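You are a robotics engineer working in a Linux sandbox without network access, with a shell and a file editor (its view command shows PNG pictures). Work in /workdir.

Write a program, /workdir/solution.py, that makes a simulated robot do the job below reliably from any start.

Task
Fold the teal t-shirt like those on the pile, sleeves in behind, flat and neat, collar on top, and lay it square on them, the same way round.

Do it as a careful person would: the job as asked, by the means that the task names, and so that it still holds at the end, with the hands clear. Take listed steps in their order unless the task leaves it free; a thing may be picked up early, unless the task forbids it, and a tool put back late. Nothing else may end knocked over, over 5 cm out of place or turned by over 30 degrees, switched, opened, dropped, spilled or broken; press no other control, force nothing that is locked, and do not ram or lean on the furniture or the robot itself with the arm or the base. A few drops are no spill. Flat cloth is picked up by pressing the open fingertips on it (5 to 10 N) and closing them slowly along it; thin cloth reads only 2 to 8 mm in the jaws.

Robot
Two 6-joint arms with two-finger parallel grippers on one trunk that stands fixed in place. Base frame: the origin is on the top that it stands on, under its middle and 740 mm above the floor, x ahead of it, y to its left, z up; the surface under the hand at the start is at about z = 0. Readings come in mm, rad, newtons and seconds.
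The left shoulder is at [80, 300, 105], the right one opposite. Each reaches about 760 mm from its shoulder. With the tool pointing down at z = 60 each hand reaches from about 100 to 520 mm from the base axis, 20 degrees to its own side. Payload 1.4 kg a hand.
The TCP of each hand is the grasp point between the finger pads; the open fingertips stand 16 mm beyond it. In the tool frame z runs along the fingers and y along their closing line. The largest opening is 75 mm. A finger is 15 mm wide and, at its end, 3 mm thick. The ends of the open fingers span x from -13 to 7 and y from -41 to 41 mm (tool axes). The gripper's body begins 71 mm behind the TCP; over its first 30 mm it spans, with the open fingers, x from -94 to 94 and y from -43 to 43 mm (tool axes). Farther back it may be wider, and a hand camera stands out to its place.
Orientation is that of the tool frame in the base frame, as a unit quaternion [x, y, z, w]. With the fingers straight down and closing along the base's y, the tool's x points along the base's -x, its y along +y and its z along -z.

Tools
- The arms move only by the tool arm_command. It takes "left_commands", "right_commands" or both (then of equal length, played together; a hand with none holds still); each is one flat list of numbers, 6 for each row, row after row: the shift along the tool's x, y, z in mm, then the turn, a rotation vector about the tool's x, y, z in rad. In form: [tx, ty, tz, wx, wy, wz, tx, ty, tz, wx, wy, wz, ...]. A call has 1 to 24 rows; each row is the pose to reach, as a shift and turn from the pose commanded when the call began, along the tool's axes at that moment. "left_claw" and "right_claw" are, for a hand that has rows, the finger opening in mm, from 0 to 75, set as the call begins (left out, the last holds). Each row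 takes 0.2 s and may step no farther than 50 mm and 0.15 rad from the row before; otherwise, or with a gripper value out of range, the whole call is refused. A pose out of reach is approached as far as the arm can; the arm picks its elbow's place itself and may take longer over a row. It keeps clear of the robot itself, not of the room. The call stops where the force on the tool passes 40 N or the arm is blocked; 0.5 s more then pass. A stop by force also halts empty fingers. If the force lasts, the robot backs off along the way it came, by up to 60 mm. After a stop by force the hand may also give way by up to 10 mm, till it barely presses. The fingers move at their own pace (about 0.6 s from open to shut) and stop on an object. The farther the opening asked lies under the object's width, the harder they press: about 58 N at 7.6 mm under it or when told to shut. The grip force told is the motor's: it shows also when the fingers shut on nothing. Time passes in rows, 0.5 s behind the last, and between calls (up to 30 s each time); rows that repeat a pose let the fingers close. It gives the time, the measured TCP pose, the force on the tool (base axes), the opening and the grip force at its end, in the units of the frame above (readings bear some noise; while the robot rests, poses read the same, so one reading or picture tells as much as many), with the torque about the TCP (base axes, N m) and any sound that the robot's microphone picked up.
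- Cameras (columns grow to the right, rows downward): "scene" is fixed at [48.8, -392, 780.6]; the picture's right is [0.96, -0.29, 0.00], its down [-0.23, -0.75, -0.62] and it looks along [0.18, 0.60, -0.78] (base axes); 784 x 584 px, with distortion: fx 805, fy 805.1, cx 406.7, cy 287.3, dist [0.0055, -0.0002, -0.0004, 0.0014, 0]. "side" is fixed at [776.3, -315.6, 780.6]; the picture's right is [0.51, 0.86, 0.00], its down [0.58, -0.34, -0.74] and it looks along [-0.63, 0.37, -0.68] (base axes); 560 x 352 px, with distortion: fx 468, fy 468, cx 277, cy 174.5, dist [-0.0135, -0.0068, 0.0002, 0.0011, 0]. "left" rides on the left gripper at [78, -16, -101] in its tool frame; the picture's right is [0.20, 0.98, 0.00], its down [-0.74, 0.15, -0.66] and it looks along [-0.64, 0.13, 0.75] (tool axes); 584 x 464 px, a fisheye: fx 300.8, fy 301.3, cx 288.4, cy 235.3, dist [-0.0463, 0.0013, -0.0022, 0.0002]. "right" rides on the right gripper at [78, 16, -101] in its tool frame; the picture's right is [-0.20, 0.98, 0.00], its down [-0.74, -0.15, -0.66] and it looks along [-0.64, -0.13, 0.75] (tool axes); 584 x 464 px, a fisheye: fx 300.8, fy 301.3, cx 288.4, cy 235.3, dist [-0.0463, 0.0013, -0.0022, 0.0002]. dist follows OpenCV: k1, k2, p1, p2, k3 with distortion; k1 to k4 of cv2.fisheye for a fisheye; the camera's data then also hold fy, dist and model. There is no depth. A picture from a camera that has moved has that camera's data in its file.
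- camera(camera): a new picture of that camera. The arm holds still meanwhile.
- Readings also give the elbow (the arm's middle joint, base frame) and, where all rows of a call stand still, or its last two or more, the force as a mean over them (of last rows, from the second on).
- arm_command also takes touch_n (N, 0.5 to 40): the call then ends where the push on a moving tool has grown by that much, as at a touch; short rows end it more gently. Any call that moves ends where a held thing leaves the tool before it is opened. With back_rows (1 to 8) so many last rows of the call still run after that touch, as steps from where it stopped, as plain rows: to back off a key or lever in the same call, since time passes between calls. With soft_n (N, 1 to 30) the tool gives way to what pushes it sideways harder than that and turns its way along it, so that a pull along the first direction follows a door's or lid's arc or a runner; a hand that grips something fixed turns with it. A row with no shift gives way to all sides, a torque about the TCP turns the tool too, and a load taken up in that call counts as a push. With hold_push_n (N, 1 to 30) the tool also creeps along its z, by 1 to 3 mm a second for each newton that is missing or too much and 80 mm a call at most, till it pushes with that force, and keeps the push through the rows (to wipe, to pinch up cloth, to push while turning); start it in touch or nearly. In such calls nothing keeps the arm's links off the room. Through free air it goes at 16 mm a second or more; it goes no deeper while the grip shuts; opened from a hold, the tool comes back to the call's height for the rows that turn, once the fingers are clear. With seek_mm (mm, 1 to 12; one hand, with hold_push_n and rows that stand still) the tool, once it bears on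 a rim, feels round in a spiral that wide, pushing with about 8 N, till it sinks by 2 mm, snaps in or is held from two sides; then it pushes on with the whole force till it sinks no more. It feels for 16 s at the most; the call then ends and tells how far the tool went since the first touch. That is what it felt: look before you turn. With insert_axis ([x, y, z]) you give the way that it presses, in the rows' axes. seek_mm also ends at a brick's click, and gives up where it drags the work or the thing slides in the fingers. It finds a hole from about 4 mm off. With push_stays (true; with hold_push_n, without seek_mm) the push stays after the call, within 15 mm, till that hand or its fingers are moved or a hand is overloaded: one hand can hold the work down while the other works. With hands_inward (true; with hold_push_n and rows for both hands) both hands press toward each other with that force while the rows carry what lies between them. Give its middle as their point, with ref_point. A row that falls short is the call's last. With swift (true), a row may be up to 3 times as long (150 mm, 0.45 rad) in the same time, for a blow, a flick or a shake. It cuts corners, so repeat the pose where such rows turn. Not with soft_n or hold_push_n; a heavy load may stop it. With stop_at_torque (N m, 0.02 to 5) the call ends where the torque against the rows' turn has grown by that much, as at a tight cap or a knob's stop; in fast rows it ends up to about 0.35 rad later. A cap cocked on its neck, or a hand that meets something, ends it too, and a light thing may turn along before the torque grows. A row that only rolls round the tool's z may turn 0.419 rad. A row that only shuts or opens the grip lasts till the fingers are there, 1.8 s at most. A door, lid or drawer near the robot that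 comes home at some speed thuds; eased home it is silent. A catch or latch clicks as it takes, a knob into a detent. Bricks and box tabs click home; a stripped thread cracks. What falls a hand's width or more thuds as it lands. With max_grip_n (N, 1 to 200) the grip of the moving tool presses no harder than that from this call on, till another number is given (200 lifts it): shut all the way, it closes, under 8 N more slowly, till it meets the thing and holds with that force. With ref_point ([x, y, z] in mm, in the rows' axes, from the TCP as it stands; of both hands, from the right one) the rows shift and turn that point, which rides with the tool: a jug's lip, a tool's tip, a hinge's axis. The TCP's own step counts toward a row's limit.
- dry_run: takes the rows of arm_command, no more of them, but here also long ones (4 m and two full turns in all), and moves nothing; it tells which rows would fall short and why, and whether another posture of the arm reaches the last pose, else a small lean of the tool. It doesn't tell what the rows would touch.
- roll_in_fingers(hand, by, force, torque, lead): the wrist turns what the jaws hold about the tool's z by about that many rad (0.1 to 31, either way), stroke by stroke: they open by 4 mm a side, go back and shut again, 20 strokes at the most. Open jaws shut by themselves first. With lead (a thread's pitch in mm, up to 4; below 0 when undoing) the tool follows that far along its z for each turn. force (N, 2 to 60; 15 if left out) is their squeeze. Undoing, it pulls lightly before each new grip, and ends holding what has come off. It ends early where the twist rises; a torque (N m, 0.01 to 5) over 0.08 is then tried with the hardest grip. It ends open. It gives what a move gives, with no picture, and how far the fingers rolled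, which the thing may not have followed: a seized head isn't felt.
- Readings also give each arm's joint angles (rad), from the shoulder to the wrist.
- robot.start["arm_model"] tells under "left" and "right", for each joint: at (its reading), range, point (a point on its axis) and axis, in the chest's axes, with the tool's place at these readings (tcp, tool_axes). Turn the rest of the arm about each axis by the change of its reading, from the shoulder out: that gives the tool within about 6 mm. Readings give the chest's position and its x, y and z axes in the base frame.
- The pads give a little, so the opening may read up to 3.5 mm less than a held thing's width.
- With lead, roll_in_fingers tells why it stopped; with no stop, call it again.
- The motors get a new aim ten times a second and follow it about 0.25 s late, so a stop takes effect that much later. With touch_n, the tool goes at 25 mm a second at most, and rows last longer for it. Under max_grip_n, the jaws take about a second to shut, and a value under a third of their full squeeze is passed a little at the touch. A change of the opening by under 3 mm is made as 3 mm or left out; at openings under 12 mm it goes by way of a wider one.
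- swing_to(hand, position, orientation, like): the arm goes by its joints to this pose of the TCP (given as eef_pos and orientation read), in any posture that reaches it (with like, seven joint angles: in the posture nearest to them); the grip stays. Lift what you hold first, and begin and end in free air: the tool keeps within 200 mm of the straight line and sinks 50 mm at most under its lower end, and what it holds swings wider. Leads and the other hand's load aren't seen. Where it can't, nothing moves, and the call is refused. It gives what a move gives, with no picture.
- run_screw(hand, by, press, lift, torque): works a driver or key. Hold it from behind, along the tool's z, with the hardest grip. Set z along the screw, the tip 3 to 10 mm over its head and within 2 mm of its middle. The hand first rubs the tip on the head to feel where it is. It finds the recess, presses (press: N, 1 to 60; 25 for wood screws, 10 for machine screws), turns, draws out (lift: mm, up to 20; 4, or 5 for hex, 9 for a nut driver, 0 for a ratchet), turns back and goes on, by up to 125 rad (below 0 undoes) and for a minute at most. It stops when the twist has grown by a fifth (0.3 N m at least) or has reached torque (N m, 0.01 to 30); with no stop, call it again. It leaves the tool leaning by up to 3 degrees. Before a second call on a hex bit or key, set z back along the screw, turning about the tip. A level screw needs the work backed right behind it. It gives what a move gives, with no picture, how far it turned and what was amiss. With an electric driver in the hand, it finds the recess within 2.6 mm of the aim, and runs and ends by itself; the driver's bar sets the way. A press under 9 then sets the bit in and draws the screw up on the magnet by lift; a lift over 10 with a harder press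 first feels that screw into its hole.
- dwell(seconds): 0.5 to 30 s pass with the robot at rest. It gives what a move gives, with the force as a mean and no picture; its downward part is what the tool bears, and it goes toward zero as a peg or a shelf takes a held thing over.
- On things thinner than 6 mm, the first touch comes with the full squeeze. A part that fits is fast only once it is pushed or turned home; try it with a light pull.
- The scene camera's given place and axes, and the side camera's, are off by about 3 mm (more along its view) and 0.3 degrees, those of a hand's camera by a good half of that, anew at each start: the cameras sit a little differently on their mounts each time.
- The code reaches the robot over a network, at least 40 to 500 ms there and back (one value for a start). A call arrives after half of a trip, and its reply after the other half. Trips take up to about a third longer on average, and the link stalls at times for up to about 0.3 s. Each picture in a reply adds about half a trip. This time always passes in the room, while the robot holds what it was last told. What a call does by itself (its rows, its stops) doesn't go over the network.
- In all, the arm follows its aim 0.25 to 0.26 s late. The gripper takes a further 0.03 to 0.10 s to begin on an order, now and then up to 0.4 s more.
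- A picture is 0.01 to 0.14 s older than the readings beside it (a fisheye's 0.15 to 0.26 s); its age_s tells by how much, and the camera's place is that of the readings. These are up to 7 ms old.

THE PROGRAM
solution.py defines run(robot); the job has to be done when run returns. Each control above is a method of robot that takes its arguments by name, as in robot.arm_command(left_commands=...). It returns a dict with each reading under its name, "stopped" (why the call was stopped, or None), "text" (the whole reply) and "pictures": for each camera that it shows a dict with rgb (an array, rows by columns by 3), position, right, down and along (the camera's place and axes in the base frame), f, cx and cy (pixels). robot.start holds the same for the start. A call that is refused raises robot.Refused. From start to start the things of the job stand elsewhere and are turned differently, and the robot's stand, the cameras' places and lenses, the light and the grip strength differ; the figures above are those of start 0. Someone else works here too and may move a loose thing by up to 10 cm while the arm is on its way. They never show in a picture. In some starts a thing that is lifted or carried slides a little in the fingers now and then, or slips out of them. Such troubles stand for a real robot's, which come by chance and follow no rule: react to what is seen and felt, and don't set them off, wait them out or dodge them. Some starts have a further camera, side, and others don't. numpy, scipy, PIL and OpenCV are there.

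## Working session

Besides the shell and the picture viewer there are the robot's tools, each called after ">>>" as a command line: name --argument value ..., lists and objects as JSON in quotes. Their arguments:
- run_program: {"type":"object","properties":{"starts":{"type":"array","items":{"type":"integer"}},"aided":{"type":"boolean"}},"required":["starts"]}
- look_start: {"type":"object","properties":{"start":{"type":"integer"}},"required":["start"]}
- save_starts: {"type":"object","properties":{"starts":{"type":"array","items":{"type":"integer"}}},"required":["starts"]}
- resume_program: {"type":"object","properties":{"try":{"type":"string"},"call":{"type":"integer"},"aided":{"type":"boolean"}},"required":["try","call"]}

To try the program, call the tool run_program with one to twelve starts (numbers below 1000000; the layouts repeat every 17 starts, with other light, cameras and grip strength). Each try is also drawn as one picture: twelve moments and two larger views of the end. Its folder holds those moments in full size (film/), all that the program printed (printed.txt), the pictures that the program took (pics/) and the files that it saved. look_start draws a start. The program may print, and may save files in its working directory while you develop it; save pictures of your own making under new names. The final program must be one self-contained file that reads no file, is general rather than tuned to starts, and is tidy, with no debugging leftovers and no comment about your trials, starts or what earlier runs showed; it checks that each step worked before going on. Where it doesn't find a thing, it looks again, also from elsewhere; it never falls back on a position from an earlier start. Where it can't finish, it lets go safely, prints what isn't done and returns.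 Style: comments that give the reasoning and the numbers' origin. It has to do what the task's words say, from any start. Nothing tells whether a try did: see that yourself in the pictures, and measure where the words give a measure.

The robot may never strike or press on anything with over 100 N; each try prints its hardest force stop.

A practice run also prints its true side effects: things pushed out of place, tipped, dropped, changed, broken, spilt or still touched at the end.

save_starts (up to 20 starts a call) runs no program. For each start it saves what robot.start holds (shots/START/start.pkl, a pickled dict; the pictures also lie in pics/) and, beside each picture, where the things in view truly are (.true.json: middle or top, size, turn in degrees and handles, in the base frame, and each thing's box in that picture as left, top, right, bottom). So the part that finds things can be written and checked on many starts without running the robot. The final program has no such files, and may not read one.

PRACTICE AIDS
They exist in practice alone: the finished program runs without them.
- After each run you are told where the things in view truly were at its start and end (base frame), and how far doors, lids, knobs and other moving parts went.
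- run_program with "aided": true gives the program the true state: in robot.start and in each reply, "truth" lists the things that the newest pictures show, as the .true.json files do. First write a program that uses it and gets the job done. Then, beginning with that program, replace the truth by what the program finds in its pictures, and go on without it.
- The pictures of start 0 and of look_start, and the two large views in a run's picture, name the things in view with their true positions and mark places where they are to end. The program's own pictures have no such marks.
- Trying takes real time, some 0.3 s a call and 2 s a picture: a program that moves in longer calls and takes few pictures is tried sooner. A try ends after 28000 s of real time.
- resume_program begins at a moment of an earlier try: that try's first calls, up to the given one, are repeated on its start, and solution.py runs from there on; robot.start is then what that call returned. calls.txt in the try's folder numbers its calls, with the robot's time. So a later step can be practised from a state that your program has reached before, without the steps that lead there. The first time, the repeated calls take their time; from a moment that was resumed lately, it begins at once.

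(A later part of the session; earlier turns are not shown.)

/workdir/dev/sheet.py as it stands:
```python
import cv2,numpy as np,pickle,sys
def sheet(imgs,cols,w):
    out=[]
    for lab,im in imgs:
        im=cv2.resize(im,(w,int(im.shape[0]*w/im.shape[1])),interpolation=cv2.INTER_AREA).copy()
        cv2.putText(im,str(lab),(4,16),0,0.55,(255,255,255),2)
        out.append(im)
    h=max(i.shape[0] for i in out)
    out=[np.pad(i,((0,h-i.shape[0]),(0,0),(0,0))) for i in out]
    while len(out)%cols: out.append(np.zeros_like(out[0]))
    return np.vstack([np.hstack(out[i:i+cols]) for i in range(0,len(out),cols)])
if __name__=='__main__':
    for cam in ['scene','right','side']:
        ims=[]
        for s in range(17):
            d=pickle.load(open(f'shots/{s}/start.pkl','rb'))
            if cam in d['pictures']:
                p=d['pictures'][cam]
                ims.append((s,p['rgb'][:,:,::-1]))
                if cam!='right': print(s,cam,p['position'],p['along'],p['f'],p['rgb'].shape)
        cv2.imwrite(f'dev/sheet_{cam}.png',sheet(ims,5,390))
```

```bash
cd /workdir/dev; cat p8_dev.py; cat e7.py; cat mk.sh; cat off.py; cat mock.py; cat ms.py
```

```text
import os, pickle, time
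LOG=[]
def note(*a):
    print(*[np.round(x,1) if isinstance(x,(np.ndarray,float)) else x for x in a], flush=True)
def variant():
    return int(os.getcwd().split('start')[-1].split('_')[0])
def truth(bot):
    T=bot.robot.start.get('truth') if 'truth' not in bot.reply else bot.reply['truth']
    return {t['name']:t for t in T} if T else {}
def true_frame(t):
    oc=np.array(t['own_corners']); hem=(oc[0]+oc[1])/2; u=np.array(t['neck'])-hem
    return Frame(hem,np.arctan2(u[1],u[0]))
def show(bot,tag):
    for h,a in bot.arms.items():
        note(' ',tag,h[0],'t',bot.reply['clock'],'tip',a.pose[0],'lag',a.reading[0]-a.aim[0],np.degrees(rotvec(a.reading[1]@a.aim[1].T)),'F',a.force,'gap',a.gap,bot.reply[h+'_grip_force'])
def topdown(views,frame,u=(-80,520),v=(-320,320),z=4,cell=1.):
    P=grid(frame,u,v,z,cell); tot=0; w=1e-9
    for vw in views:
        d=P-vw.camera()[0]; s=(d[...,2]**2/(d**2).sum(-1))**4/(d**2).sum(-1)*1e5*vw.picture['f']**2/9e4
        ok=(vw.bright>150)&((abs(vw.green)>.04)|(vw.warm>.12)|((vw.bright>560)&bool(vw.arm)))
        k=(vw.sample(ok,P)*s)**2
        tot=tot+vw.sample(vw.picture['rgb'],P)*k[...,None]; w=w+k
    im=(tot/w[...,None]).astype('u1')[::-1,::-1,::-1].copy()
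    for a in np.arange(np.ceil(u[0]/50)*50,u[1],50):
        for b in np.arange(np.ceil(v[0]/50)*50,v[1],50): cv2.drawMarker(im,(int((v[1]-b)/cell)-1,int((u[1]-a)/cell)-1),(255,255,255) if a and b else (0,0,255),0,5)
    return im


def tr(bot,f,tag=''):
    t=truth(bot).get('teal t-shirt')
    if not t: return
    note('   own',tag,f.local(np.array(t['own_corners'])).round().astype(int).tolist(),'z',[int(c[2]) for c in t['own_corners']],'neck',f.local(np.array(t['neck'])).round().astype(int),'top',t['top_z'],'open',t['lies_open'])
    return t
def pinch(bot,plan,opening,z,n=7):
    H=[w.arm.name for w in plan]; P={w.arm.name:(w.points[0]*[1,1,0]+z*UP,w.axes[0]) for w in plan}
    bot.travel({h:hover(P[h]) for h in H},claws={h:opening for h in H})
    d=bot.robot.dry_run(**bot.commands({w.arm.name:[w.arm.for_motors(p) for p in w.poses[::len(w.poses)//24+1]] for w in plan})); note('  dry',d['text'][:300])
    rows=bot.rows({h:[raised(P[h],18),raised(P[h],7)] for h in H},20)
    for h in H:
        goal=bot.arms[h].pressing(P[h],n); rows[h]+=[between(rows[h][-1],goal,t) for t in (.35,.7,1)]
    bot.play(rows); show(bot,'press')
    bot.hold(H,1,claws={h:0 for h in H}); show(bot,'shut')
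    note('   off',[(bot.arms[h].pose[0]-P[h][0]).round().tolist() for h in H])
def fold(bot,ends,out,way,opening,z,tag,spread=0,pics=False,f=None,to=None):
    # way: (s along out, z, tilt, share of the move to the new place)
    mid=(ends[0]+ends[1])/2*[1,1,0]; half=(ends[1]-ends[0])/2; shift,turn=(to[0]-mid,to[1]) if to else (0*mid,0)
    far=length(shift)+abs(turn)*200+1e-3
    W=dense([(s,m*far,h,t,k) for (s,h,t,m),k in zip([(0,z,0,0)]+way,[0,0]+[1]*20)],28); n=len(W)
    t=rad(W[-1,3]); W=np.vstack([W]+[W[-1]+[d*np.sin(t),0,d*np.cos(t)+e,0,0] for d,e in ((15,2),(40,20))])
    Q=rot(W[:,1:2]/far*turn*UP)
    tracks=[mid+W[:,1:2]/far*shift+(Q@(W[:,:1]*out+W[:,2:3]*UP+sg*(half+spread*W[:,4:5]*unit(half)))[...,None])[...,0] for sg in (-1,1)]
    t0=time.process_time(); plan=pair(bot.arms,tracks,bearing(half),rotvec(Q@rot(rad(W[:,3:4])*np.cross(UP,out))))
    if not plan: raise GiveUp('no plan '+tag)
    note(tag,'plan',[(w.arm.name,round(w.cost),w.points[0].round().tolist(),round(np.degrees(bearing(-w.axes[0][:,0]))),round(np.degrees(np.arccos(min(1,-w.axes[0][2,2]))))) for w in plan],round(time.process_time()-t0,2))
    pinch(bot,plan,opening,z)
    top=int(np.argmax(W[:,2]))+1
    if pics:
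        bot.move({w.arm.name:w.poses[1:top] for w in plan},step=30); show(bot,'top'); [bot.look(c) for c in bot.fixed]; tr(bot,f,'top')
    bot.move({w.arm.name:w.poses[top if pics else 1:n] for w in plan},step=30); show(bot,'down')
    bot.hold(HANDS,1,claws={h:25 for h in HANDS}); bot.move({w.arm.name:w.poses[n:] for w in plan},step=30)
def under(H,inward,end,z0,tilt,back=None):
    back=inward if back is None else back
    return [(0,28,0,0),(-inward,H,0,0),(-back,H,0,1),(-back+35,H-25,0,1),(end-15,z0+15,tilt*.9,1),(end,z0,tilt,1)]
def glance(bot,h,point,z=150,yaw=None):
    a=bot.arms[h]; other=bot.arms[[o for o in HANDS if o!=h][0]]
    yaw=bearing(point-a.base) if yaw is None else yaw
    p=(point*[1,1,0]+z*UP-30*heading(yaw))[None]
    bot.travel({h:(p[0],leaned(a,p,tool(yaw)[None])[0][0]),other.name:other.park},claws={k:0 for k in HANDS})
    return bot.look(h)
def keep(name,views): pickle.dump([(v.picture,v.camera()) for v in views],open(name+'.pkl','wb'))
def corner(views,f,u):
    P=grid(f,u,(-200,200),12,2.); m=(vote(views,P,'teal')>.5).astype('u1'); m=cv2.morphologyEx(m,cv2.MORPH_OPEN,np.ones((7,7),'u1'))
    c=max(cv2.findContours(m,cv2.RETR_EXTERNAL,cv2.CHAIN_APPROX_NONE)[0],key=cv2.contourArea)[:,0]
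    i=np.argsort(c.sum(1))[:8]; return P[c[i,1],c[i,0]].mean(0)*[1,1,0]
def run(robot):
    k=(variant()-4)//17%12
    import sys; sys.stdout=open('log.txt','w'); note('variant',k)
    bot=Robot(robot); A=bot.arms
    views=[View(robot.start['pictures'][c],A.get(c)) for c in robot.start['pictures']]
    for a in [(15,330,125,35),(55,170,130,-35),(30,400,100,10,20)]:
        bot.travel({h:look_pose(A[h],*a) for h in HANDS},claws={h:0 for h in HANDS}); views+=[bot.look(h) for h in HANDS]
    f,sc=SHIRT.find(views,'teal',CLOTH_Z); f,sh=calibrate(views,A,f); f0=f; note(f,bot.reply['clock']); pile=Frame((348,-330),rad(24))
    pickle.dump({h:A[h].error for h in HANDS},open('err.pkl','wb'))
    def refit(f,side):
        bot.look('right'); t=tr(bot,f0,'side')
        if not t: return f
        hem=f.local(np.array(t['own_corners']))[0 if side<0 else 1]; hem=f.at(hem[0],hem[1]+side*166)
        return Frame(hem,bearing(np.array(t['neck'])-hem))
    def centre(f):
        bot.look('right'); t=tr(bot,f0,'side')
        return f.moved(0,f.local(np.array(t['neck']))[1]) if t else f
    def side(f,s,vh=90,vs=90,tilt=0,u=(50,385),op=40,z=3,pics=False):
        fold(bot,[f.at(u[0],s*vh),f.at(u[1],s*vs)],s*f.v,under(168,190,-14,8 if z<5 else 14,tilt),op,z,'side',pics=pics,f=f0)
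    try:
        if k<8:
            vh,vs={4:(76,88),5:(82,86)}.get(k,(90,90))
            side(f,-1,vh,vs); f=refit(f,-1); side(f,1,vh,vs); f=centre(f)
            v,op,H,tilt={0:(72,70,178,0),1:(72,70,178,40),2:(72,70,155,40),3:(72,70,122,40),4:(64,70,168,40),5:(66,55,175,40),6:(58,70,168,40),7:(72,70,168,40)}[k]
            if k<7:
                end=50 if k!=3 else 20
                fold(bot,[f.at(210,v),f.at(210,-v)],-f.u,under(H,130,end,20,tilt),op,7,'half',3,True,f0); u0=210-end-25
            else:
                fold(bot,[f.at(112,v),f.at(112,-v)],-f.u,under(92,100,-20,16,30),60,7,'tuck',3,True,f0)
                arc=[(100-100*np.cos(a),16+100*np.sin(a),40*a/np.pi,0) for a in np.linspace(.3,np.pi-.05,8)]
                fold(bot,[f.at(222,v),f.at(222,-v)],-f.u,arc,60,7,'arc',3,True,f0); u0=5
        else:
            if k>9: side(f,1); f=refit(f,1)
            vs=(110,-110) if k<10 else (68,-110)
            g=Frame((350,10),rad(75)).moved(-315)
            fold(bot,[f.at(210,v) for v in vs],-f.u,under(190 if k<10 else 178,60,0,14,40,180),40 if k<10 else 65,4,'half',3,True,f0,(g.at(210,sum(vs)/2),g.yaw-f.yaw)); u0=195; f=g
            f=centre(f); views=[glance(bot,'right',f.at(u0+110,0))]; cv2.imwrite('mid.png',topdown(views,f,(u0-60,u0+340),(-280,280),10))
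            op=(60,45)[k%2]
            for s in (1,-1) if k<10 else (-1,):
                side(f,s,u=(u0+35,u0+190),op=op,z=6,pics=True,tilt=(0,25)[k%2]); f=centre(f)
        views=[glance(bot,'left',f.at(u0+115,0)),glance(bot,'right',f.at(u0+115,0))]; keep('half',views); tr(bot,f,'half')
        cv2.imwrite('half.png',topdown(views,f,(u0-80,u0+320),(-200,200),15))
        a=A['right']; C=corner(views,f,(u0-100,u0+330)); note('corner',f.local(C)); dg=np.arctan2(189,229); depth=22
        hitch,P,back=tow_way(C+depth*heading(f.yaw+dg),f.yaw+dg,pile.at(-114,-94)+(depth+5)*heading(pile.yaw+dg),pile.yaw+dg); note('hitch',np.degrees(hitch))
        W=dense([np.r_[P[0]+10*UP,0],np.r_[P[0]+30*UP,0]]+[np.r_[p+UP*z,b-back[0]] for p,b,z in list(zip(P,back,np.minimum(66,30+np.arange(41)*6)))[2::2]]+[np.r_[P[-1]+56*UP,back[-1]-back[0]]],40)
        way=ways(a,W[:,:3],f.yaw+dg+np.pi/2,W[:,3:]*UP)[0]
        pinch(bot,[way],55,10); bot.move({'right':way.poses[1:]},step=40); show(bot,'end'); bot.hold(['right'],1,claws={'right':28}); bot.move({'right':[raised(way.poses[-1],60)]})
        views=[glance(bot,'right',pile.origin,200,pile.yaw-rad(80))]
        bot.travel({'right':look_pose(a,-40,200,130)}); views+=[bot.look(c) for c in bot.fixed]; keep('end',views); tr(bot,pile,'end')
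        cv2.imwrite('end.png',topdown(views,pile,(-200,200),(-200,200),55))
    except GiveUp as e: note('gave up',e)
cd /workdir; cat dev/p[1-8]_*.py dev/$1.py > solution.py; python3 -m py_compile solution.py && echo built; date
# offline helper: loads the library and a saved start
import pickle,glob,sys,numpy as np,time
G={}
def lib():
    src=''.join(open(f).read() for f in sorted(glob.glob('/workdir/dev/p[1-8]_*.py')))
    exec(compile(src,'lib','exec'),G); return G
class Fake:
    def __init__(s,n): s.start=pickle.load(open(f'/workdir/shots/{n}/start.pkl','rb'))
LAY={0:((152,-191),50,(498,-328),55),1:((112,108),-7,(381,-321),-17),2:((130,75),1,(316,-400),28),3:((122,62),-6.5,(309,-384),7),4:((178,28),15,(348,-330),24),5:((160,151),-11.5,(295,-350),-8),6:((107,-126),18,(261,-517),-26),7:((226,-108),57,(423,-302),74),8:((165,82),2,(352,-386),22),9:((156,14),18,(365,-392),-10),10:((108,-17),11.5,(287,-400),-28),11:((160,0),17,(299,-408),14),12:((151,-200),56,(421,-280),66),13:((161,-45),40,(475,-335),77),14:((174,164),-20,(318,-377),-8),15:((159,132),-19,(271,-352),25),16:((156,22),-12,(338,-437),5)}
# kinematic stand-in for the robot: plays a solution without physics, to catch errors and reach problems
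import sys,os,pickle,numpy as np,json
from scipy.spatial.transform import Rotation as Ro
class Mock:
    class Refused(Exception): pass
    def __init__(s,n,G):
        s.start=pickle.load(open(f'/workdir/shots/{n%17}/start.pkl','rb')); s.G=G; s.clock=0; s.n=0
        s.arms={h:G['Arm'](h,s.start) for h in ('left','right')}; s.st={k:v for k,v in s.start.items() if k not in('pictures','arm_model')}
    def arm_command(s,**k):
        text=''; n=0
        for h,a in s.arms.items():
            rows=k.get(h+'_commands')
            if not rows: continue
            rows=np.reshape(rows,(-1,6)); assert 1<=len(rows)<=24; n=len(rows)
            d=np.diff(np.vstack([np.zeros(6),rows]),axis=0)
            assert np.linalg.norm(d[:,:3],axis=1).max()<=50,('step',h,np.linalg.norm(d[:,:3],axis=1).max())
            Rs=[np.eye(3)]+[Ro.from_rotvec(r[3:]).as_matrix() for r in rows]
            assert max(np.linalg.norm(Ro.from_matrix(x.T@y).as_rotvec()) for x,y in zip(Rs,Rs[1:]))<=.15,('turn',h)
            p=np.array(s.st[h+'_eef_pos']); R=Ro.from_quat(s.st[h+'_orientation']).as_matrix(); q=a.q
            for r,Q in zip(rows,Rs[1:]):
                P=p+R@r[:3]; Q=R@Q; q=a.solve((P+16*Q[:,2],Q)); miss=np.linalg.norm(a.forward(np.clip(q,a.limits[:,0],a.limits[:,1]))[0]-P-16*Q[:,2])
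                if miss>3: print('MOCK: out of reach',h,P.round(),round(float(miss)),np.degrees(q).round(),[f.name+str(f.lineno) for f in __import__('traceback').extract_stack()[1:-1]],file=sys.stderr); break
            s.st[h+'_eef_pos']=list(P); s.st[h+'_orientation']=list(Ro.from_matrix(Q).as_quat()); full=np.zeros(7); full[a.used]=q; s.st[h+'_joint angles']=list(full)
            if h+'_claw' in k: s.st[h+'_finger_gap']=k[h+'_claw'] or 4.0
            a.read(s.st)
        s.clock+=n*.2+.7; s.n+=1
        return dict(s.st,stopped=None,text=text,clock=s.clock)
    def camera(s,camera): s.clock+=.1; return dict(pictures={camera:s.start['pictures'][camera]})
    def dry_run(s,**k): return dict(text='',stopped=None)
def patch(G,n):
    from off import LAY
    L=LAY[n%17]; f=G['Frame'](L[0],np.radians(L[1]))
    G['calibrate']=lambda *a:(f,[]); G['SHIRT'].find=lambda *a:(f,1); G['truth']=lambda b:{}
    G['corner']=lambda v,f,u:f.at(u[0]+100,-90)
if __name__=='__main__':
    src=open('/workdir/solution.py').read()
    for n in map(int,sys.argv[1:]):
        os.makedirs(f'/tmp/m_start{n}',exist_ok=True); os.chdir(f'/tmp/m_start{n}')
        G={}; exec(compile(src,'solution.py','exec'),G); m=Mock(n,G); patch(G,n); G['run'](m); sys.stdout.flush(); sys.stdout=sys.__stdout__
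        print(n,'clock',round(m.clock),'calls',m.n,[l for l in open('log.txt') if 'gave' in l] if os.path.exists('log.txt') else '')
# contact sheet of one file from every start of a run: ms.py RUN cols width file [file...]
import sys,cv2,glob,os,numpy as np
sys.path.insert(0,'/workdir/dev')
from sheet import sheet
run=sys.argv[1]; cols=int(sys.argv[2]); w=int(sys.argv[3])
ds=sorted(glob.glob(f'/workdir/runs/{run}_start*'),key=lambda d:int(d.split('start')[-1].split('_')[0]))
only=os.environ.get('S'); 
if only: ds=[d for d in ds if d.split('start')[-1] in only.split(',')]
items=[]
for d in ds:
    for p in sys.argv[4:]:
        idx=-1
        if '@' in p: p,idx=p.split('@'); idx=int(idx)
        fs=sorted(glob.glob(f'{d}/{p}'))
        try: im=cv2.imread(fs[idx]); nm=os.path.basename(fs[idx])[:-4]
        except IndexError: im=None
        if im is None: continue
        c=os.environ.get('C')
        if c: x0,y0,x1,y1=map(int,c.split(',')); im=im[y0:y1,x0:x1]
        items.append((d.split('start')[-1]+' '+nm,im))
cv2.imwrite('/workdir/dev/v.png',sheet(items,cols,w))
```

View /workdir/start0/pics/000_scene.png

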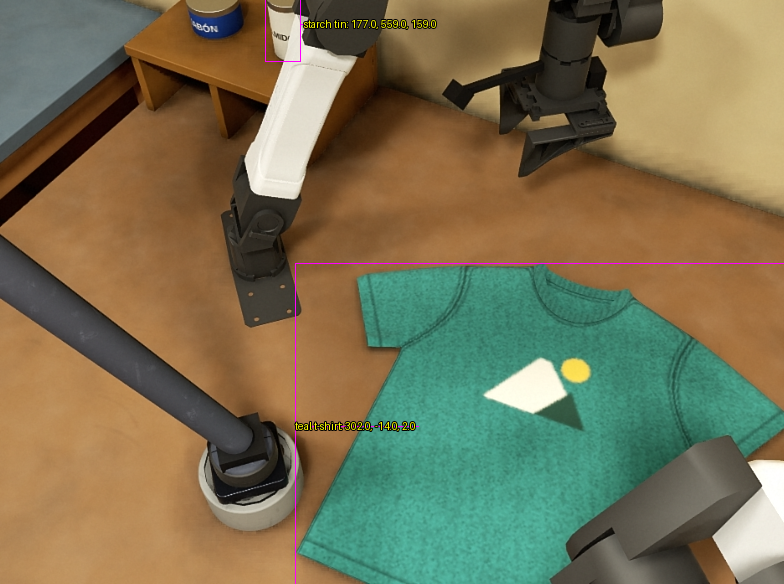

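```bash
cd /workdir; ls runs/ | tail -40; ls runs/009_start140 runs/009_start140/*/; cat runs/009_start140/log.txt; cat runs/009_start140/calls.txt | cut -c1-150; cat dev/t7.py
```

```text
006_start888888
007_start109
007_start126
007_start143
007_start160
007_start177
007_start194
007_start24
007_start41
007_start58
007_start7
007_start75
007_start92
008_start109
008_start126
008_start143
008_start160
008_start177
008_start194
008_start24
008_start41
008_start58
008_start7
008_start75
008_start92
009_start106
009_start123
009_start140
009_start157
009_start174
009_start191
009_start21
009_start38
009_start4
009_start55
009_start72
009_start89
010_start21
010_start38
010_start4
runs/009_start140:
calls.txt
end.pkl
end.png
err.pkl
film
film.png
half.pkl
half.png
log.txt
mid.png
pics
printed.txt
solution.py

runs/009_start140/film/:
00_0s.png
01_12s.png
02_20s.png
03_29s.png
04_42s.png
05_47s.png
06_62s.png
07_65s.png
08_77s.png
09_88s.png
10_94s.png
11_94s.png

runs/009_start140/pics/:
000_left.json
000_left.png
000_right.json
000_right.png
000_scene.json
000_scene.png
000_side.json
000_side.png
002_left.json
002_left.png
003_right.json
003_right.png
005_left.json
005_left.png
007_right.json
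007_right.png
009_left.json
009_left.png
010_right.json
010_right.png
018_scene.json
018_scene.png
019_side.json
019_side.png
025_right.json
025_right.png
028_right.json
028_right.png
035_scene.json
035_scene.png
036_side.json
036_side.png
041_right.json
041_right.png
048_scene.json
048_scene.png
049_side.json
049_side.png
054_right.json
054_right.png
056_left.json
056_left.png
059_right.json
059_right.png
070_right.json
070_right.png
073_scene.json
073_scene.png
074_side.json
074_side.png
variant 8
(177, 30, 15.3 deg) 7.2
half plan [('left', 28, [351.0, 191.0, 4.0], -75, 10), ('right', 16, [409.0, -21.0, 4.0], -75, 0)] 0.2
  dry every row is in reach
  press l t 14.4 tip [349.5 194.4   5.5] lag [ 8.8  0.7 14. ] [-0.3 -2.4  0.1] F [ 0.6 -1.   8.4] gap 40.0 0.2
  press r t 14.4 tip [406.5 -25.2  -0.5] lag [ 5.5  6.9 19.4] [ 2.2 -1.5  0.2] F [1.2 0.7 7.7] gap 39.8 0.0
  shut l t 20.1 tip [350.7 193.1   5.6] lag [10.1 -0.7 14.2] [-0.3 -3.1 -0. ] F [ 0.8 -0.4  8.7] gap 4.0 11.9
  shut r t 20.1 tip [409.5 -23.3  -0.7] lag [ 8.5  8.9 19.4] [ 2.8 -2.2 -0.1] F [-1.8 -1.1  5.6] gap 4.3 14.9
   off [[-0.0, 2.0, 2.0], [1.0, -2.0, -5.0]]
  top l t 22.6 tip [405.6 210.4 185.4] lag [-2.3  0.1 -4.4] [ 0.1  0.6 -0.4] F [-1.4 -1.2 -3.1] gap 3.8 10.3
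  top r t 22.6 tip [467.4  -7.5 185.2] lag [-0.1  0.5 -4.4] [-0.7  0.6 -0.2] F [6.3 4.1 4.2] gap 4.1 14.2
   own top [[223, 163], [217, -166], [247, -177], [263, 188]] z [2, 3, 25, 25] neck [336   1] top 196.0 open 0.3
  down l t 29.6 tip [215.3 -56.2  18.1] lag [1.5 5.9 4.4] [ 0.5 -0.4 -0.4] F [0.5 1.6 2.2] gap 3.8 10.9
  down r t 29.6 tip [ 429.4 -120.1   11.5] lag [-2.   0.6 -1.9] [-0.5  0.8  0.1] F [-2.4  0.8  0. ] gap 4.0 14.1
   own side [[58, 81], [312, -126], [301, -150], [17, 59]] z [2, 2, 1, 1] neck [216  24] top 35.0 open 0.5
side plan [('right', 10, [243.0, -49.0, 6.0], 75, 20), ('left', 16, [283.0, 100.0, 6.0], -105, 20)] 0.2
  dry every row is in reach
  press l t 41.9 tip [282.5 100.1   8.5] lag [ 7.2 -9.3 15.3] [-2.3 -2.1 -0.4] F [-1.3  0.2 10.7] gap 59.4 0.1
  press r t 41.9 tip [241.3 -52.9   5.9] lag [ 6.3  9.  16.4] [ 2.4 -1.6  0.1] F [0.2 1.3 9.7] gap 59.6 0.1
  shut l t 44.0 tip [289.7  95.2   8.3] lag [ 14.5 -14.2  15.3] [-3.2 -3.6 -0.6] F [-0.1  1.1  8.2] gap 7.0 28.2
  shut r t 44.0 tip [243.1 -50.    5.8] lag [ 8.1 12.  16.5] [ 3.1 -2.1  0.2] F [-0.9 -1.8  8.9] gap 5.9 37.7
   off [[0.0, -1.0, -0.0], [6.0, -5.0, 2.0]]
  top l t 46.9 tip [462.7  50.  160.4] lag [-4.2 -1.3 -7.5] [ 0.7  1.1 -0.3] F [-5.   2.  -2.4] gap 7.0 27.8
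  top r t 46.9 tip [424.3 -99.6 167.2] lag [-2.3 -0.6  0.1] [0.2 0.2 0.2] F [-7.  -2.5 -5.9] gap 5.8 36.9
   own top [[282, -52], [292, -122], [286, -150], [246, -70]] z [105, 2, 1, 64] neck [317 -43] top 194.0 open 0.2
  down l t 50.3 tip [301.3  92.5  15.7] lag [ 4.5 -4.5  1.9] [-1.  -0.9 -0.5] F [ 6.8 -2.1  1.6] gap 7.0 28.1
  down r t 50.3 tip [260.9 -50.4  18.3] lag [3.7 3.1 5.6] [ 1.1 -0.9  0. ] F [2.4 1.  2.2] gap 5.8 36.6
   own side [[177, 16], [291, -123], [288, -149], [168, -30]] z [2, 2, 1, 1] neck [211  29] top 44.0 open 0.4
side plan [('right', 10, [410.0, -94.0, 6.0], 75, 20), ('left', 12, [451.0, 56.0, 6.0], -105, 20)] 0.2
  dry every row is in reach
  press l t 56.7 tip [449.7  56.9   6.7] lag [ 8.4 -6.3 24.4] [-2.  -2.4  0.1] F [ 4.5 -0.9 10.7] gap 59.9 0.0
  press r t 56.7 tip [408.1 -95.9   3.5] lag [ 9.9  6.7 19.5] [ 1.9 -2.5  0.2] F [1.8 0.2 7.4] gap 59.8 0.1
  shut l t 62.4 tip [439.1  60.2   6.7] lag [-2.3 -2.9 24.3] [-1.2 -0.3  0.4] F [-2.3  0.9  8.8] gap 4.3 19.5
  shut r t 62.4 tip [410.6 -93.9   3.5] lag [12.4  8.8 19.8] [ 2.4 -3.1  0.1] F [-0.1  0.3  8.4] gap 7.0 26.7
   off [[0.0, 0.0, -2.0], [-11.0, 5.0, 1.0]]
  top l t 65.3 tip [267.5 103.4 167.1] lag [ 0.4 -1.5 -0.8] [-0.   0.4 -0.3] F [ 1.9 -0.7  0.5] gap 3.4 50.0
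  top r t 65.3 tip [227.3 -46.6 164.6] lag [-0.1 -1.1 -2.6] [-0.3  0.4 -0. ] F [ 0.  -0.4 -2.6] gap 7.0 25.7
   own top [[176, 8], [105, 8], [105, -38], [166, -36]] z [4, 73, 50, 1] neck [115  80] top 187.0 open 0.1
  down l t 68.8 tip [433.   59.3  14.8] lag [-4.  0.  1.] [ 0.6  0.4 -0. ] F [-5.1  3.1 -1.3] gap 3.4 50.6
  down r t 68.8 tip [395.4 -89.9  13.9] lag [-1.6  1.2  0.9] [0.3 0.1 0.2] F [-6.9 -2.6 -1. ] gap 7.0 26.3
   own side [[177, 7], [161, -36], [134, -64], [166, -36]] z [2, 20, 5, 1] neck [202  26] top 42.0 open 0.3
   own half [[384, 12], [340, 4], [301, 13], [342, 0]] z [2, 20, 5, 1] neck [414   0] top 42.0 open 0.3
corner [ 201.5 -104. ]
hitch 42.2
  dry every row is in reach
  press l t 81.2 tip [290.7 319.6 150.3] lag [ 0.4 -0.3  0.1] [ 0.1 -0.1 -0.1] F [1.6 0.  0.3] gap 0.0 34.6
  press r t 81.2 tip [ 398.6 -105.3    3.9] lag [ 3.7  2.1 11.2] [ 0.9 -1.2 -0.2] F [ 0.2 -0.8  4.7] gap 55.0 0.0
  shut l t 82.8 tip [290.7 319.6 150.3] lag [ 0.4 -0.3  0.1] [ 0.1 -0.1 -0.1] F [ 0.5  0.3 -0.1] gap 0.0 35.0
  shut r t 82.8 tip [ 395.8 -103.8    3.6] lag [ 0.8  3.6 10.7] [ 1.2 -0.5 -0.2] F [-0.2 -0.8  4.7] gap 8.2 30.7
   off [[-6.0, -0.0, -6.0]]
  end l t 88.0 tip [290.5 319.7 150.2] lag [ 0.2 -0.1  0. ] [ 0.1 -0.1  0. ] F [ 1.5 -0.6  1.4] gap 0.0 34.6
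  end r t 88.0 tip [ 294.7 -435.5   53.5] lag [ 0.8  2.5 -1.8] [ 0.4 -0.1  0.4] F [ 0.3 -0.4 -0.7] gap 7.4 27.6
   own end [[168, 45], [60, -73], [53, -74], [142, 74]] z [10, 43, 43, 1] neck [106 -83] top 72.0 open 0.4
1 2.4 s arm_command
2 2.5 s camera
3 2.8 s camera
4 4.8 s arm_command
5 5.0 s camera
6 5.3 s camera
7 7.2 s arm_command
8 7.4 s camera
9 7.7 s camera
10 12.3 s arm_command
11 12.5 s dry_run
12 14.4 s arm_command
13 20.1 s arm_command
14 22.6 s arm_command
15 22.8 s camera
16 23.1 s camera
17 28.8 s arm_command
18 29.6 s arm_command
19 30.7 s arm_command
20 32.0 s arm_command
21 32.1 s camera
22 35.6 s arm_command
23 35.7 s camera
24 39.8 s arm_command
25 40.0 s dry_run
26 41.9 s arm_command
27 44.0 s arm_command
28 46.9 s arm_command
29 47.0 s camera
30 47.3 s camera
31 50.3 s arm_command
32 51.4 s arm_command
33 52.7 s arm_command
34 52.8 s camera
35 54.6 s arm_command
36 54.8 s dry_run
37 56.7 s arm_command
38 62.4 s arm_command
39 65.3 s arm_command
40 65.5 s camera
41 65.7 s camera
42 68.8 s arm_command
43 69.8 s arm_command
44 71.1 s arm_command
45 71.3 s camera
46 74.3 s arm_command
47 74.5 s camera
48 77.0 s arm_command
49 77.2 s camera
50 79.1 s arm_command
51 79.3 s dry_run
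52 81.2 s arm_command
53 82.8 s arm_command
54 88.0 s arm_command
55 89.0 s arm_command
56 90.1 s arm_command
57 91.8 s arm_command
58 92.0 s camera
59 93.7 s arm_command
60 93.9 s camera
61 94.2 s camera
from off import *
globals().update(lib())
A=Robot(Fake(4)).arms
for h,e in pickle.load(open('/workdir/runs/009_start140/err.pkl','rb')).items(): A[h].error=e; print(np.degrees(e[:6]).round(1),e[6:].round(3))
def under(z,H,inward,end,z0,tilt): return [(0,z,0,0),(0,28,0,0),(-inward,H,0,0),(-inward+35,H-25,0,1),(end-15,z0+15,tilt*.9,1),(end,z0,tilt,1)]
t=time.time();n=0
for yaw in (-20,0,20,40,60,80):
    print('yaw',yaw,'cols y=100..-200 ; left/right fold cost')
    for x in (460,410,360,310,260):
        row=''
        for y in (100,0,-100,-200):
            f=Frame((x,y),rad(yaw))
            for s in (1,-1):
                p=next(pairs(A,*fold_tracks([f.at(-78,s*88),f.at(78,s*88)],s*f.v,under(6,150,170,-5,14,0))),None); n+=1
                row+='%3d%s'%(p[0].cost+p[1].cost,p[0].arm.name[0]) if p else '   .'
            row+=' |'
        print(x,row)
print((time.time()-t)/n)
```

View /workdir/runs/009_start140/film.png

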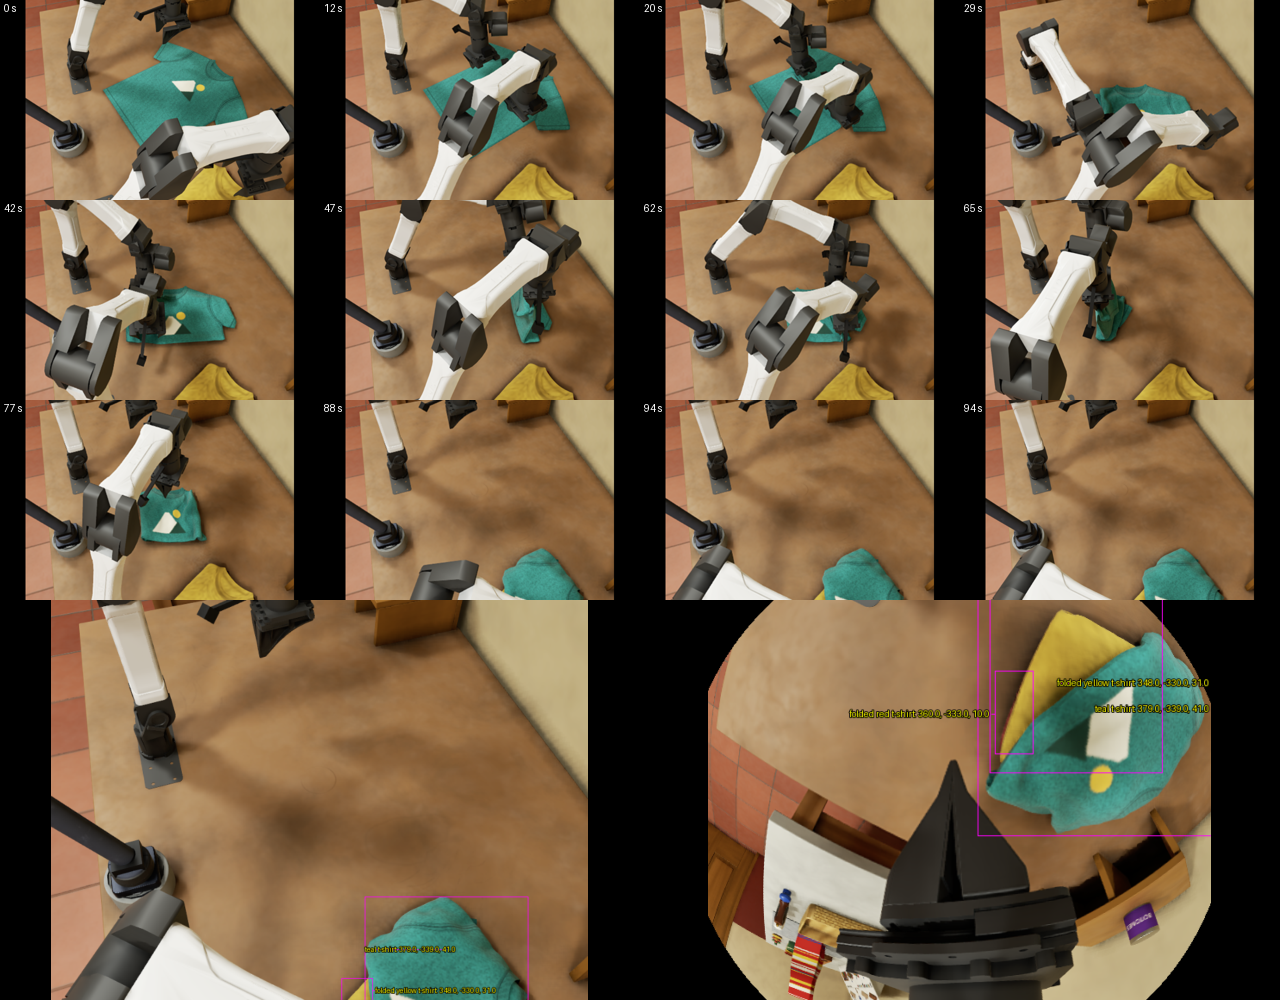

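```bash
cd /workdir; S=140,157,4,21 python3 dev/ms.py 009 4 400 half.png end.png; cat runs/009_start140/printed.txt | head -40; cat shots/4/pics/000_scene.true.json | head -120
```

```text
{"time_s": 0.0, "things": [{"name": "teal t-shirt", "centre": [402.0, 90.0, 2.0], "corners": [[445.0, 363.0, 3.0], [134.0, 189.0, 2.0], [223.0, -132.0, 2.0], [579.0, -123.0, 3.0]], "top_z": 8.0, "own_corners": [[134.0, 189.0, 2.0], [223.0, -132.0, 2.0], [579.0, -123.0, 3.0], [445.0, 363.0, 3.0]], "lies_open": 1.0, "neck": [597.0, 143.0, 2.0], "box": [129, 281, 597, 540]}, {"name": "folded yellow t-shirt", "centre": [348.0, -330.0, 31.0], "size": [189.0, 229.0, 21.0], "yaw": -66.0, "tilt": 0, "foot_top_z": [21.0, 42.0], "box": [504, 488, 752, 593]}, {"name": "folded red t-shirt", "centre": [360.0, -333.0, 10.0], "size": [189.0, 229.0, 21.0], "yaw": -69.0, "tilt": 0, "foot_top_z": [-2.0, 22.0], "box": [744, 570, 759, 593]}, {"name": "button tin", "centre": [670.0, -460.0, 146.0], "size": [64.0, 64.0, 60.0], "yaw": -90.0, "tilt": 0, "foot_top_z": [116.0, 176.0]}, {"name": "starch tin", "centre": [670.0, 520.0, 159.0], "size": [58.0, 58.0, 85.0], "yaw": -90.0, "tilt": 0, "foot_top_z": [116.0, 201.0], "box": [325, 121, 359, 158]}, {"name": "soap tin", "centre": [670.0, 650.0, 139.0], "size": [74.0, 74.0, 45.0], "yaw": -90.0, "tilt": 0, "foot_top_z": [116.0, 161.0], "box": [316, 125, 321, 137]}]}
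```

View /workdir/dev/v.png

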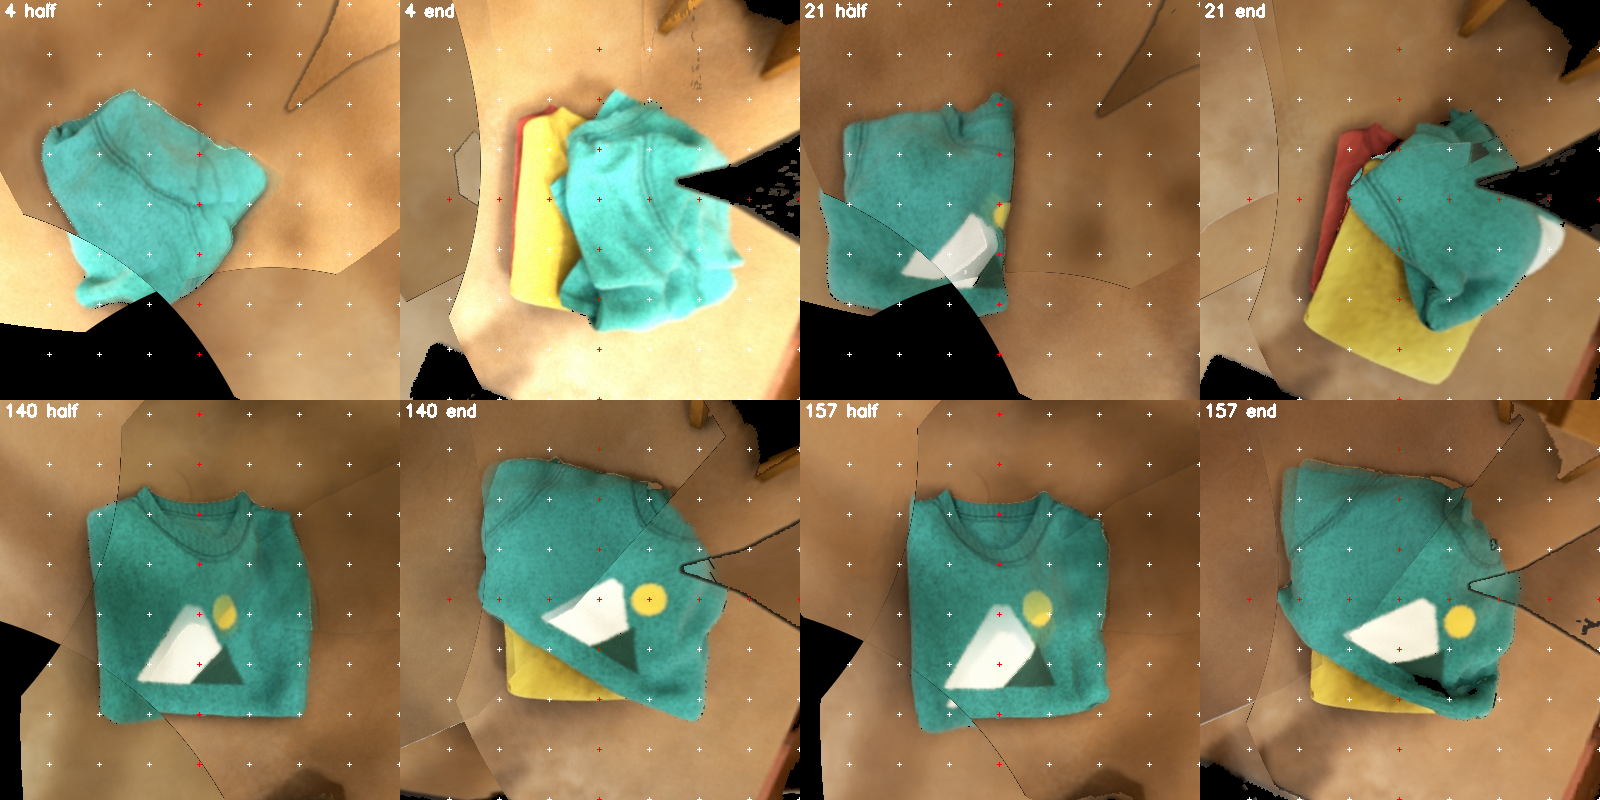

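```bash
cd /workdir; ls runs/008_start7; sed -n 1,200p dev/e6.py | tail -32; python3 dev/ms.py 008 6 300 half.png end.png
```

```text
calls.txt
end.png
film
film.png
half.png
log.txt
pics
printed.txt
solution.py
        if hv<3:
            v,op=((65,45),(50,55),(58,70))[hv]
            fold(bot,f,two(222,v),-f.u,228,op,70,130,18,True); end=92
        else:
            fold(bot,f,two(150,62),-f.u,155,45,100,30,18,True); bot.look('right'); tr(bot,f,'tuck')
            poses=two(222-45,62); pinch(bot,poses,40,6)
            swing(bot,poses,-f.u,[(0,0,12),(0,0,30),(20,0,62),(60,0,75),(100,0,62),(125,0,25)],'roll'); let_go(bot,HANDS,-f.u); end=52
        views=[glance(bot,f,'left',end+100,70),glance(bot,f,'right',end+70,30)]; tr(bot,f,'half')
        cv2.imwrite('half.png',topdown(views,f,(end-80,end+320),(-200,200),15))
        a=A['right']; C=f.at(end-10,-95); d=unit(f.u*229+f.v*189); D=unit(pile.u*229+pile.v*189); T=pile.at(-114,-94)
        if dv<2:
            tilt=rad(45); R=scoop_axes(a,C+20*UP,d,tilt); depth=40
            bot.travel({'right':(C-10*d+80*UP,R)},claws={'right':50})
            bot.move({'right':[(C+5*d+30*UP,R),(C+5*d+14*UP,R)]},step=15); show(bot,'low')
            bot.move({'right':[(C+45*d+14*UP,R)]},step=10); show(bot,'in'); bot.look('right')
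            bot.hold(['right'],3,claws={'right':0}); show(bot,'shut')
        else:
            depth=22; pose=pinch_pose(a,C+depth*d+10*UP,np.arctan2(d[1],d[0])+np.pi/2); R=pose[1]
            pinch(bot,{'right':pose},55)
        lift=(62,90,70)[dv]; R1=rot(UP*(pile.yaw-f.yaw))@R
        way=leaned(a,dense([C+depth*d+20*UP,C+depth*d+lift*UP]),R)+leaned(a,dense([C+depth*d+lift*UP,T+(depth+150)*D+lift*UP]),R,R1)
        bot.move({'right':way},step=22); show(bot,'mid'); [bot.look(c) for c in bot.fixed]
        bot.move({'right':leaned(a,dense([T+(depth+150)*D+lift*UP,T+(depth+30)*D+min(lift,70)*UP,T+depth*D+58*UP]),R1)},step=22); show(bot,'end'); [bot.look(c) for c in bot.fixed]
        bot.hold(['right'],2,claws={'right':28})
        p=T+depth*D+58*UP
        bot.move({'right':leaned(a,dense([p,p-45*D+15*UP,p-60*D+90*UP] if dv<2 else [p,p+90*UP]),R1)},step=25)
        views=[]; R1=tool(pile.yaw-rad(90))
        for u,v in ((0,10),):
            bot.travel({'right':leaned(a,[pile.at(u,v,190)],R1)[0]},claws={'right':0}); views.append(bot.look('right'))
        bot.travel({'right':look_pose(a,-40,200,130)}); views+=[bot.look(c) for c in bot.fixed]; tr(bot,pile,'end')
        cv2.imwrite('end.png',topdown(views,pile,(-200,200),(-200,200),55))
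    except GiveUp as e: note('gave up',e)
```

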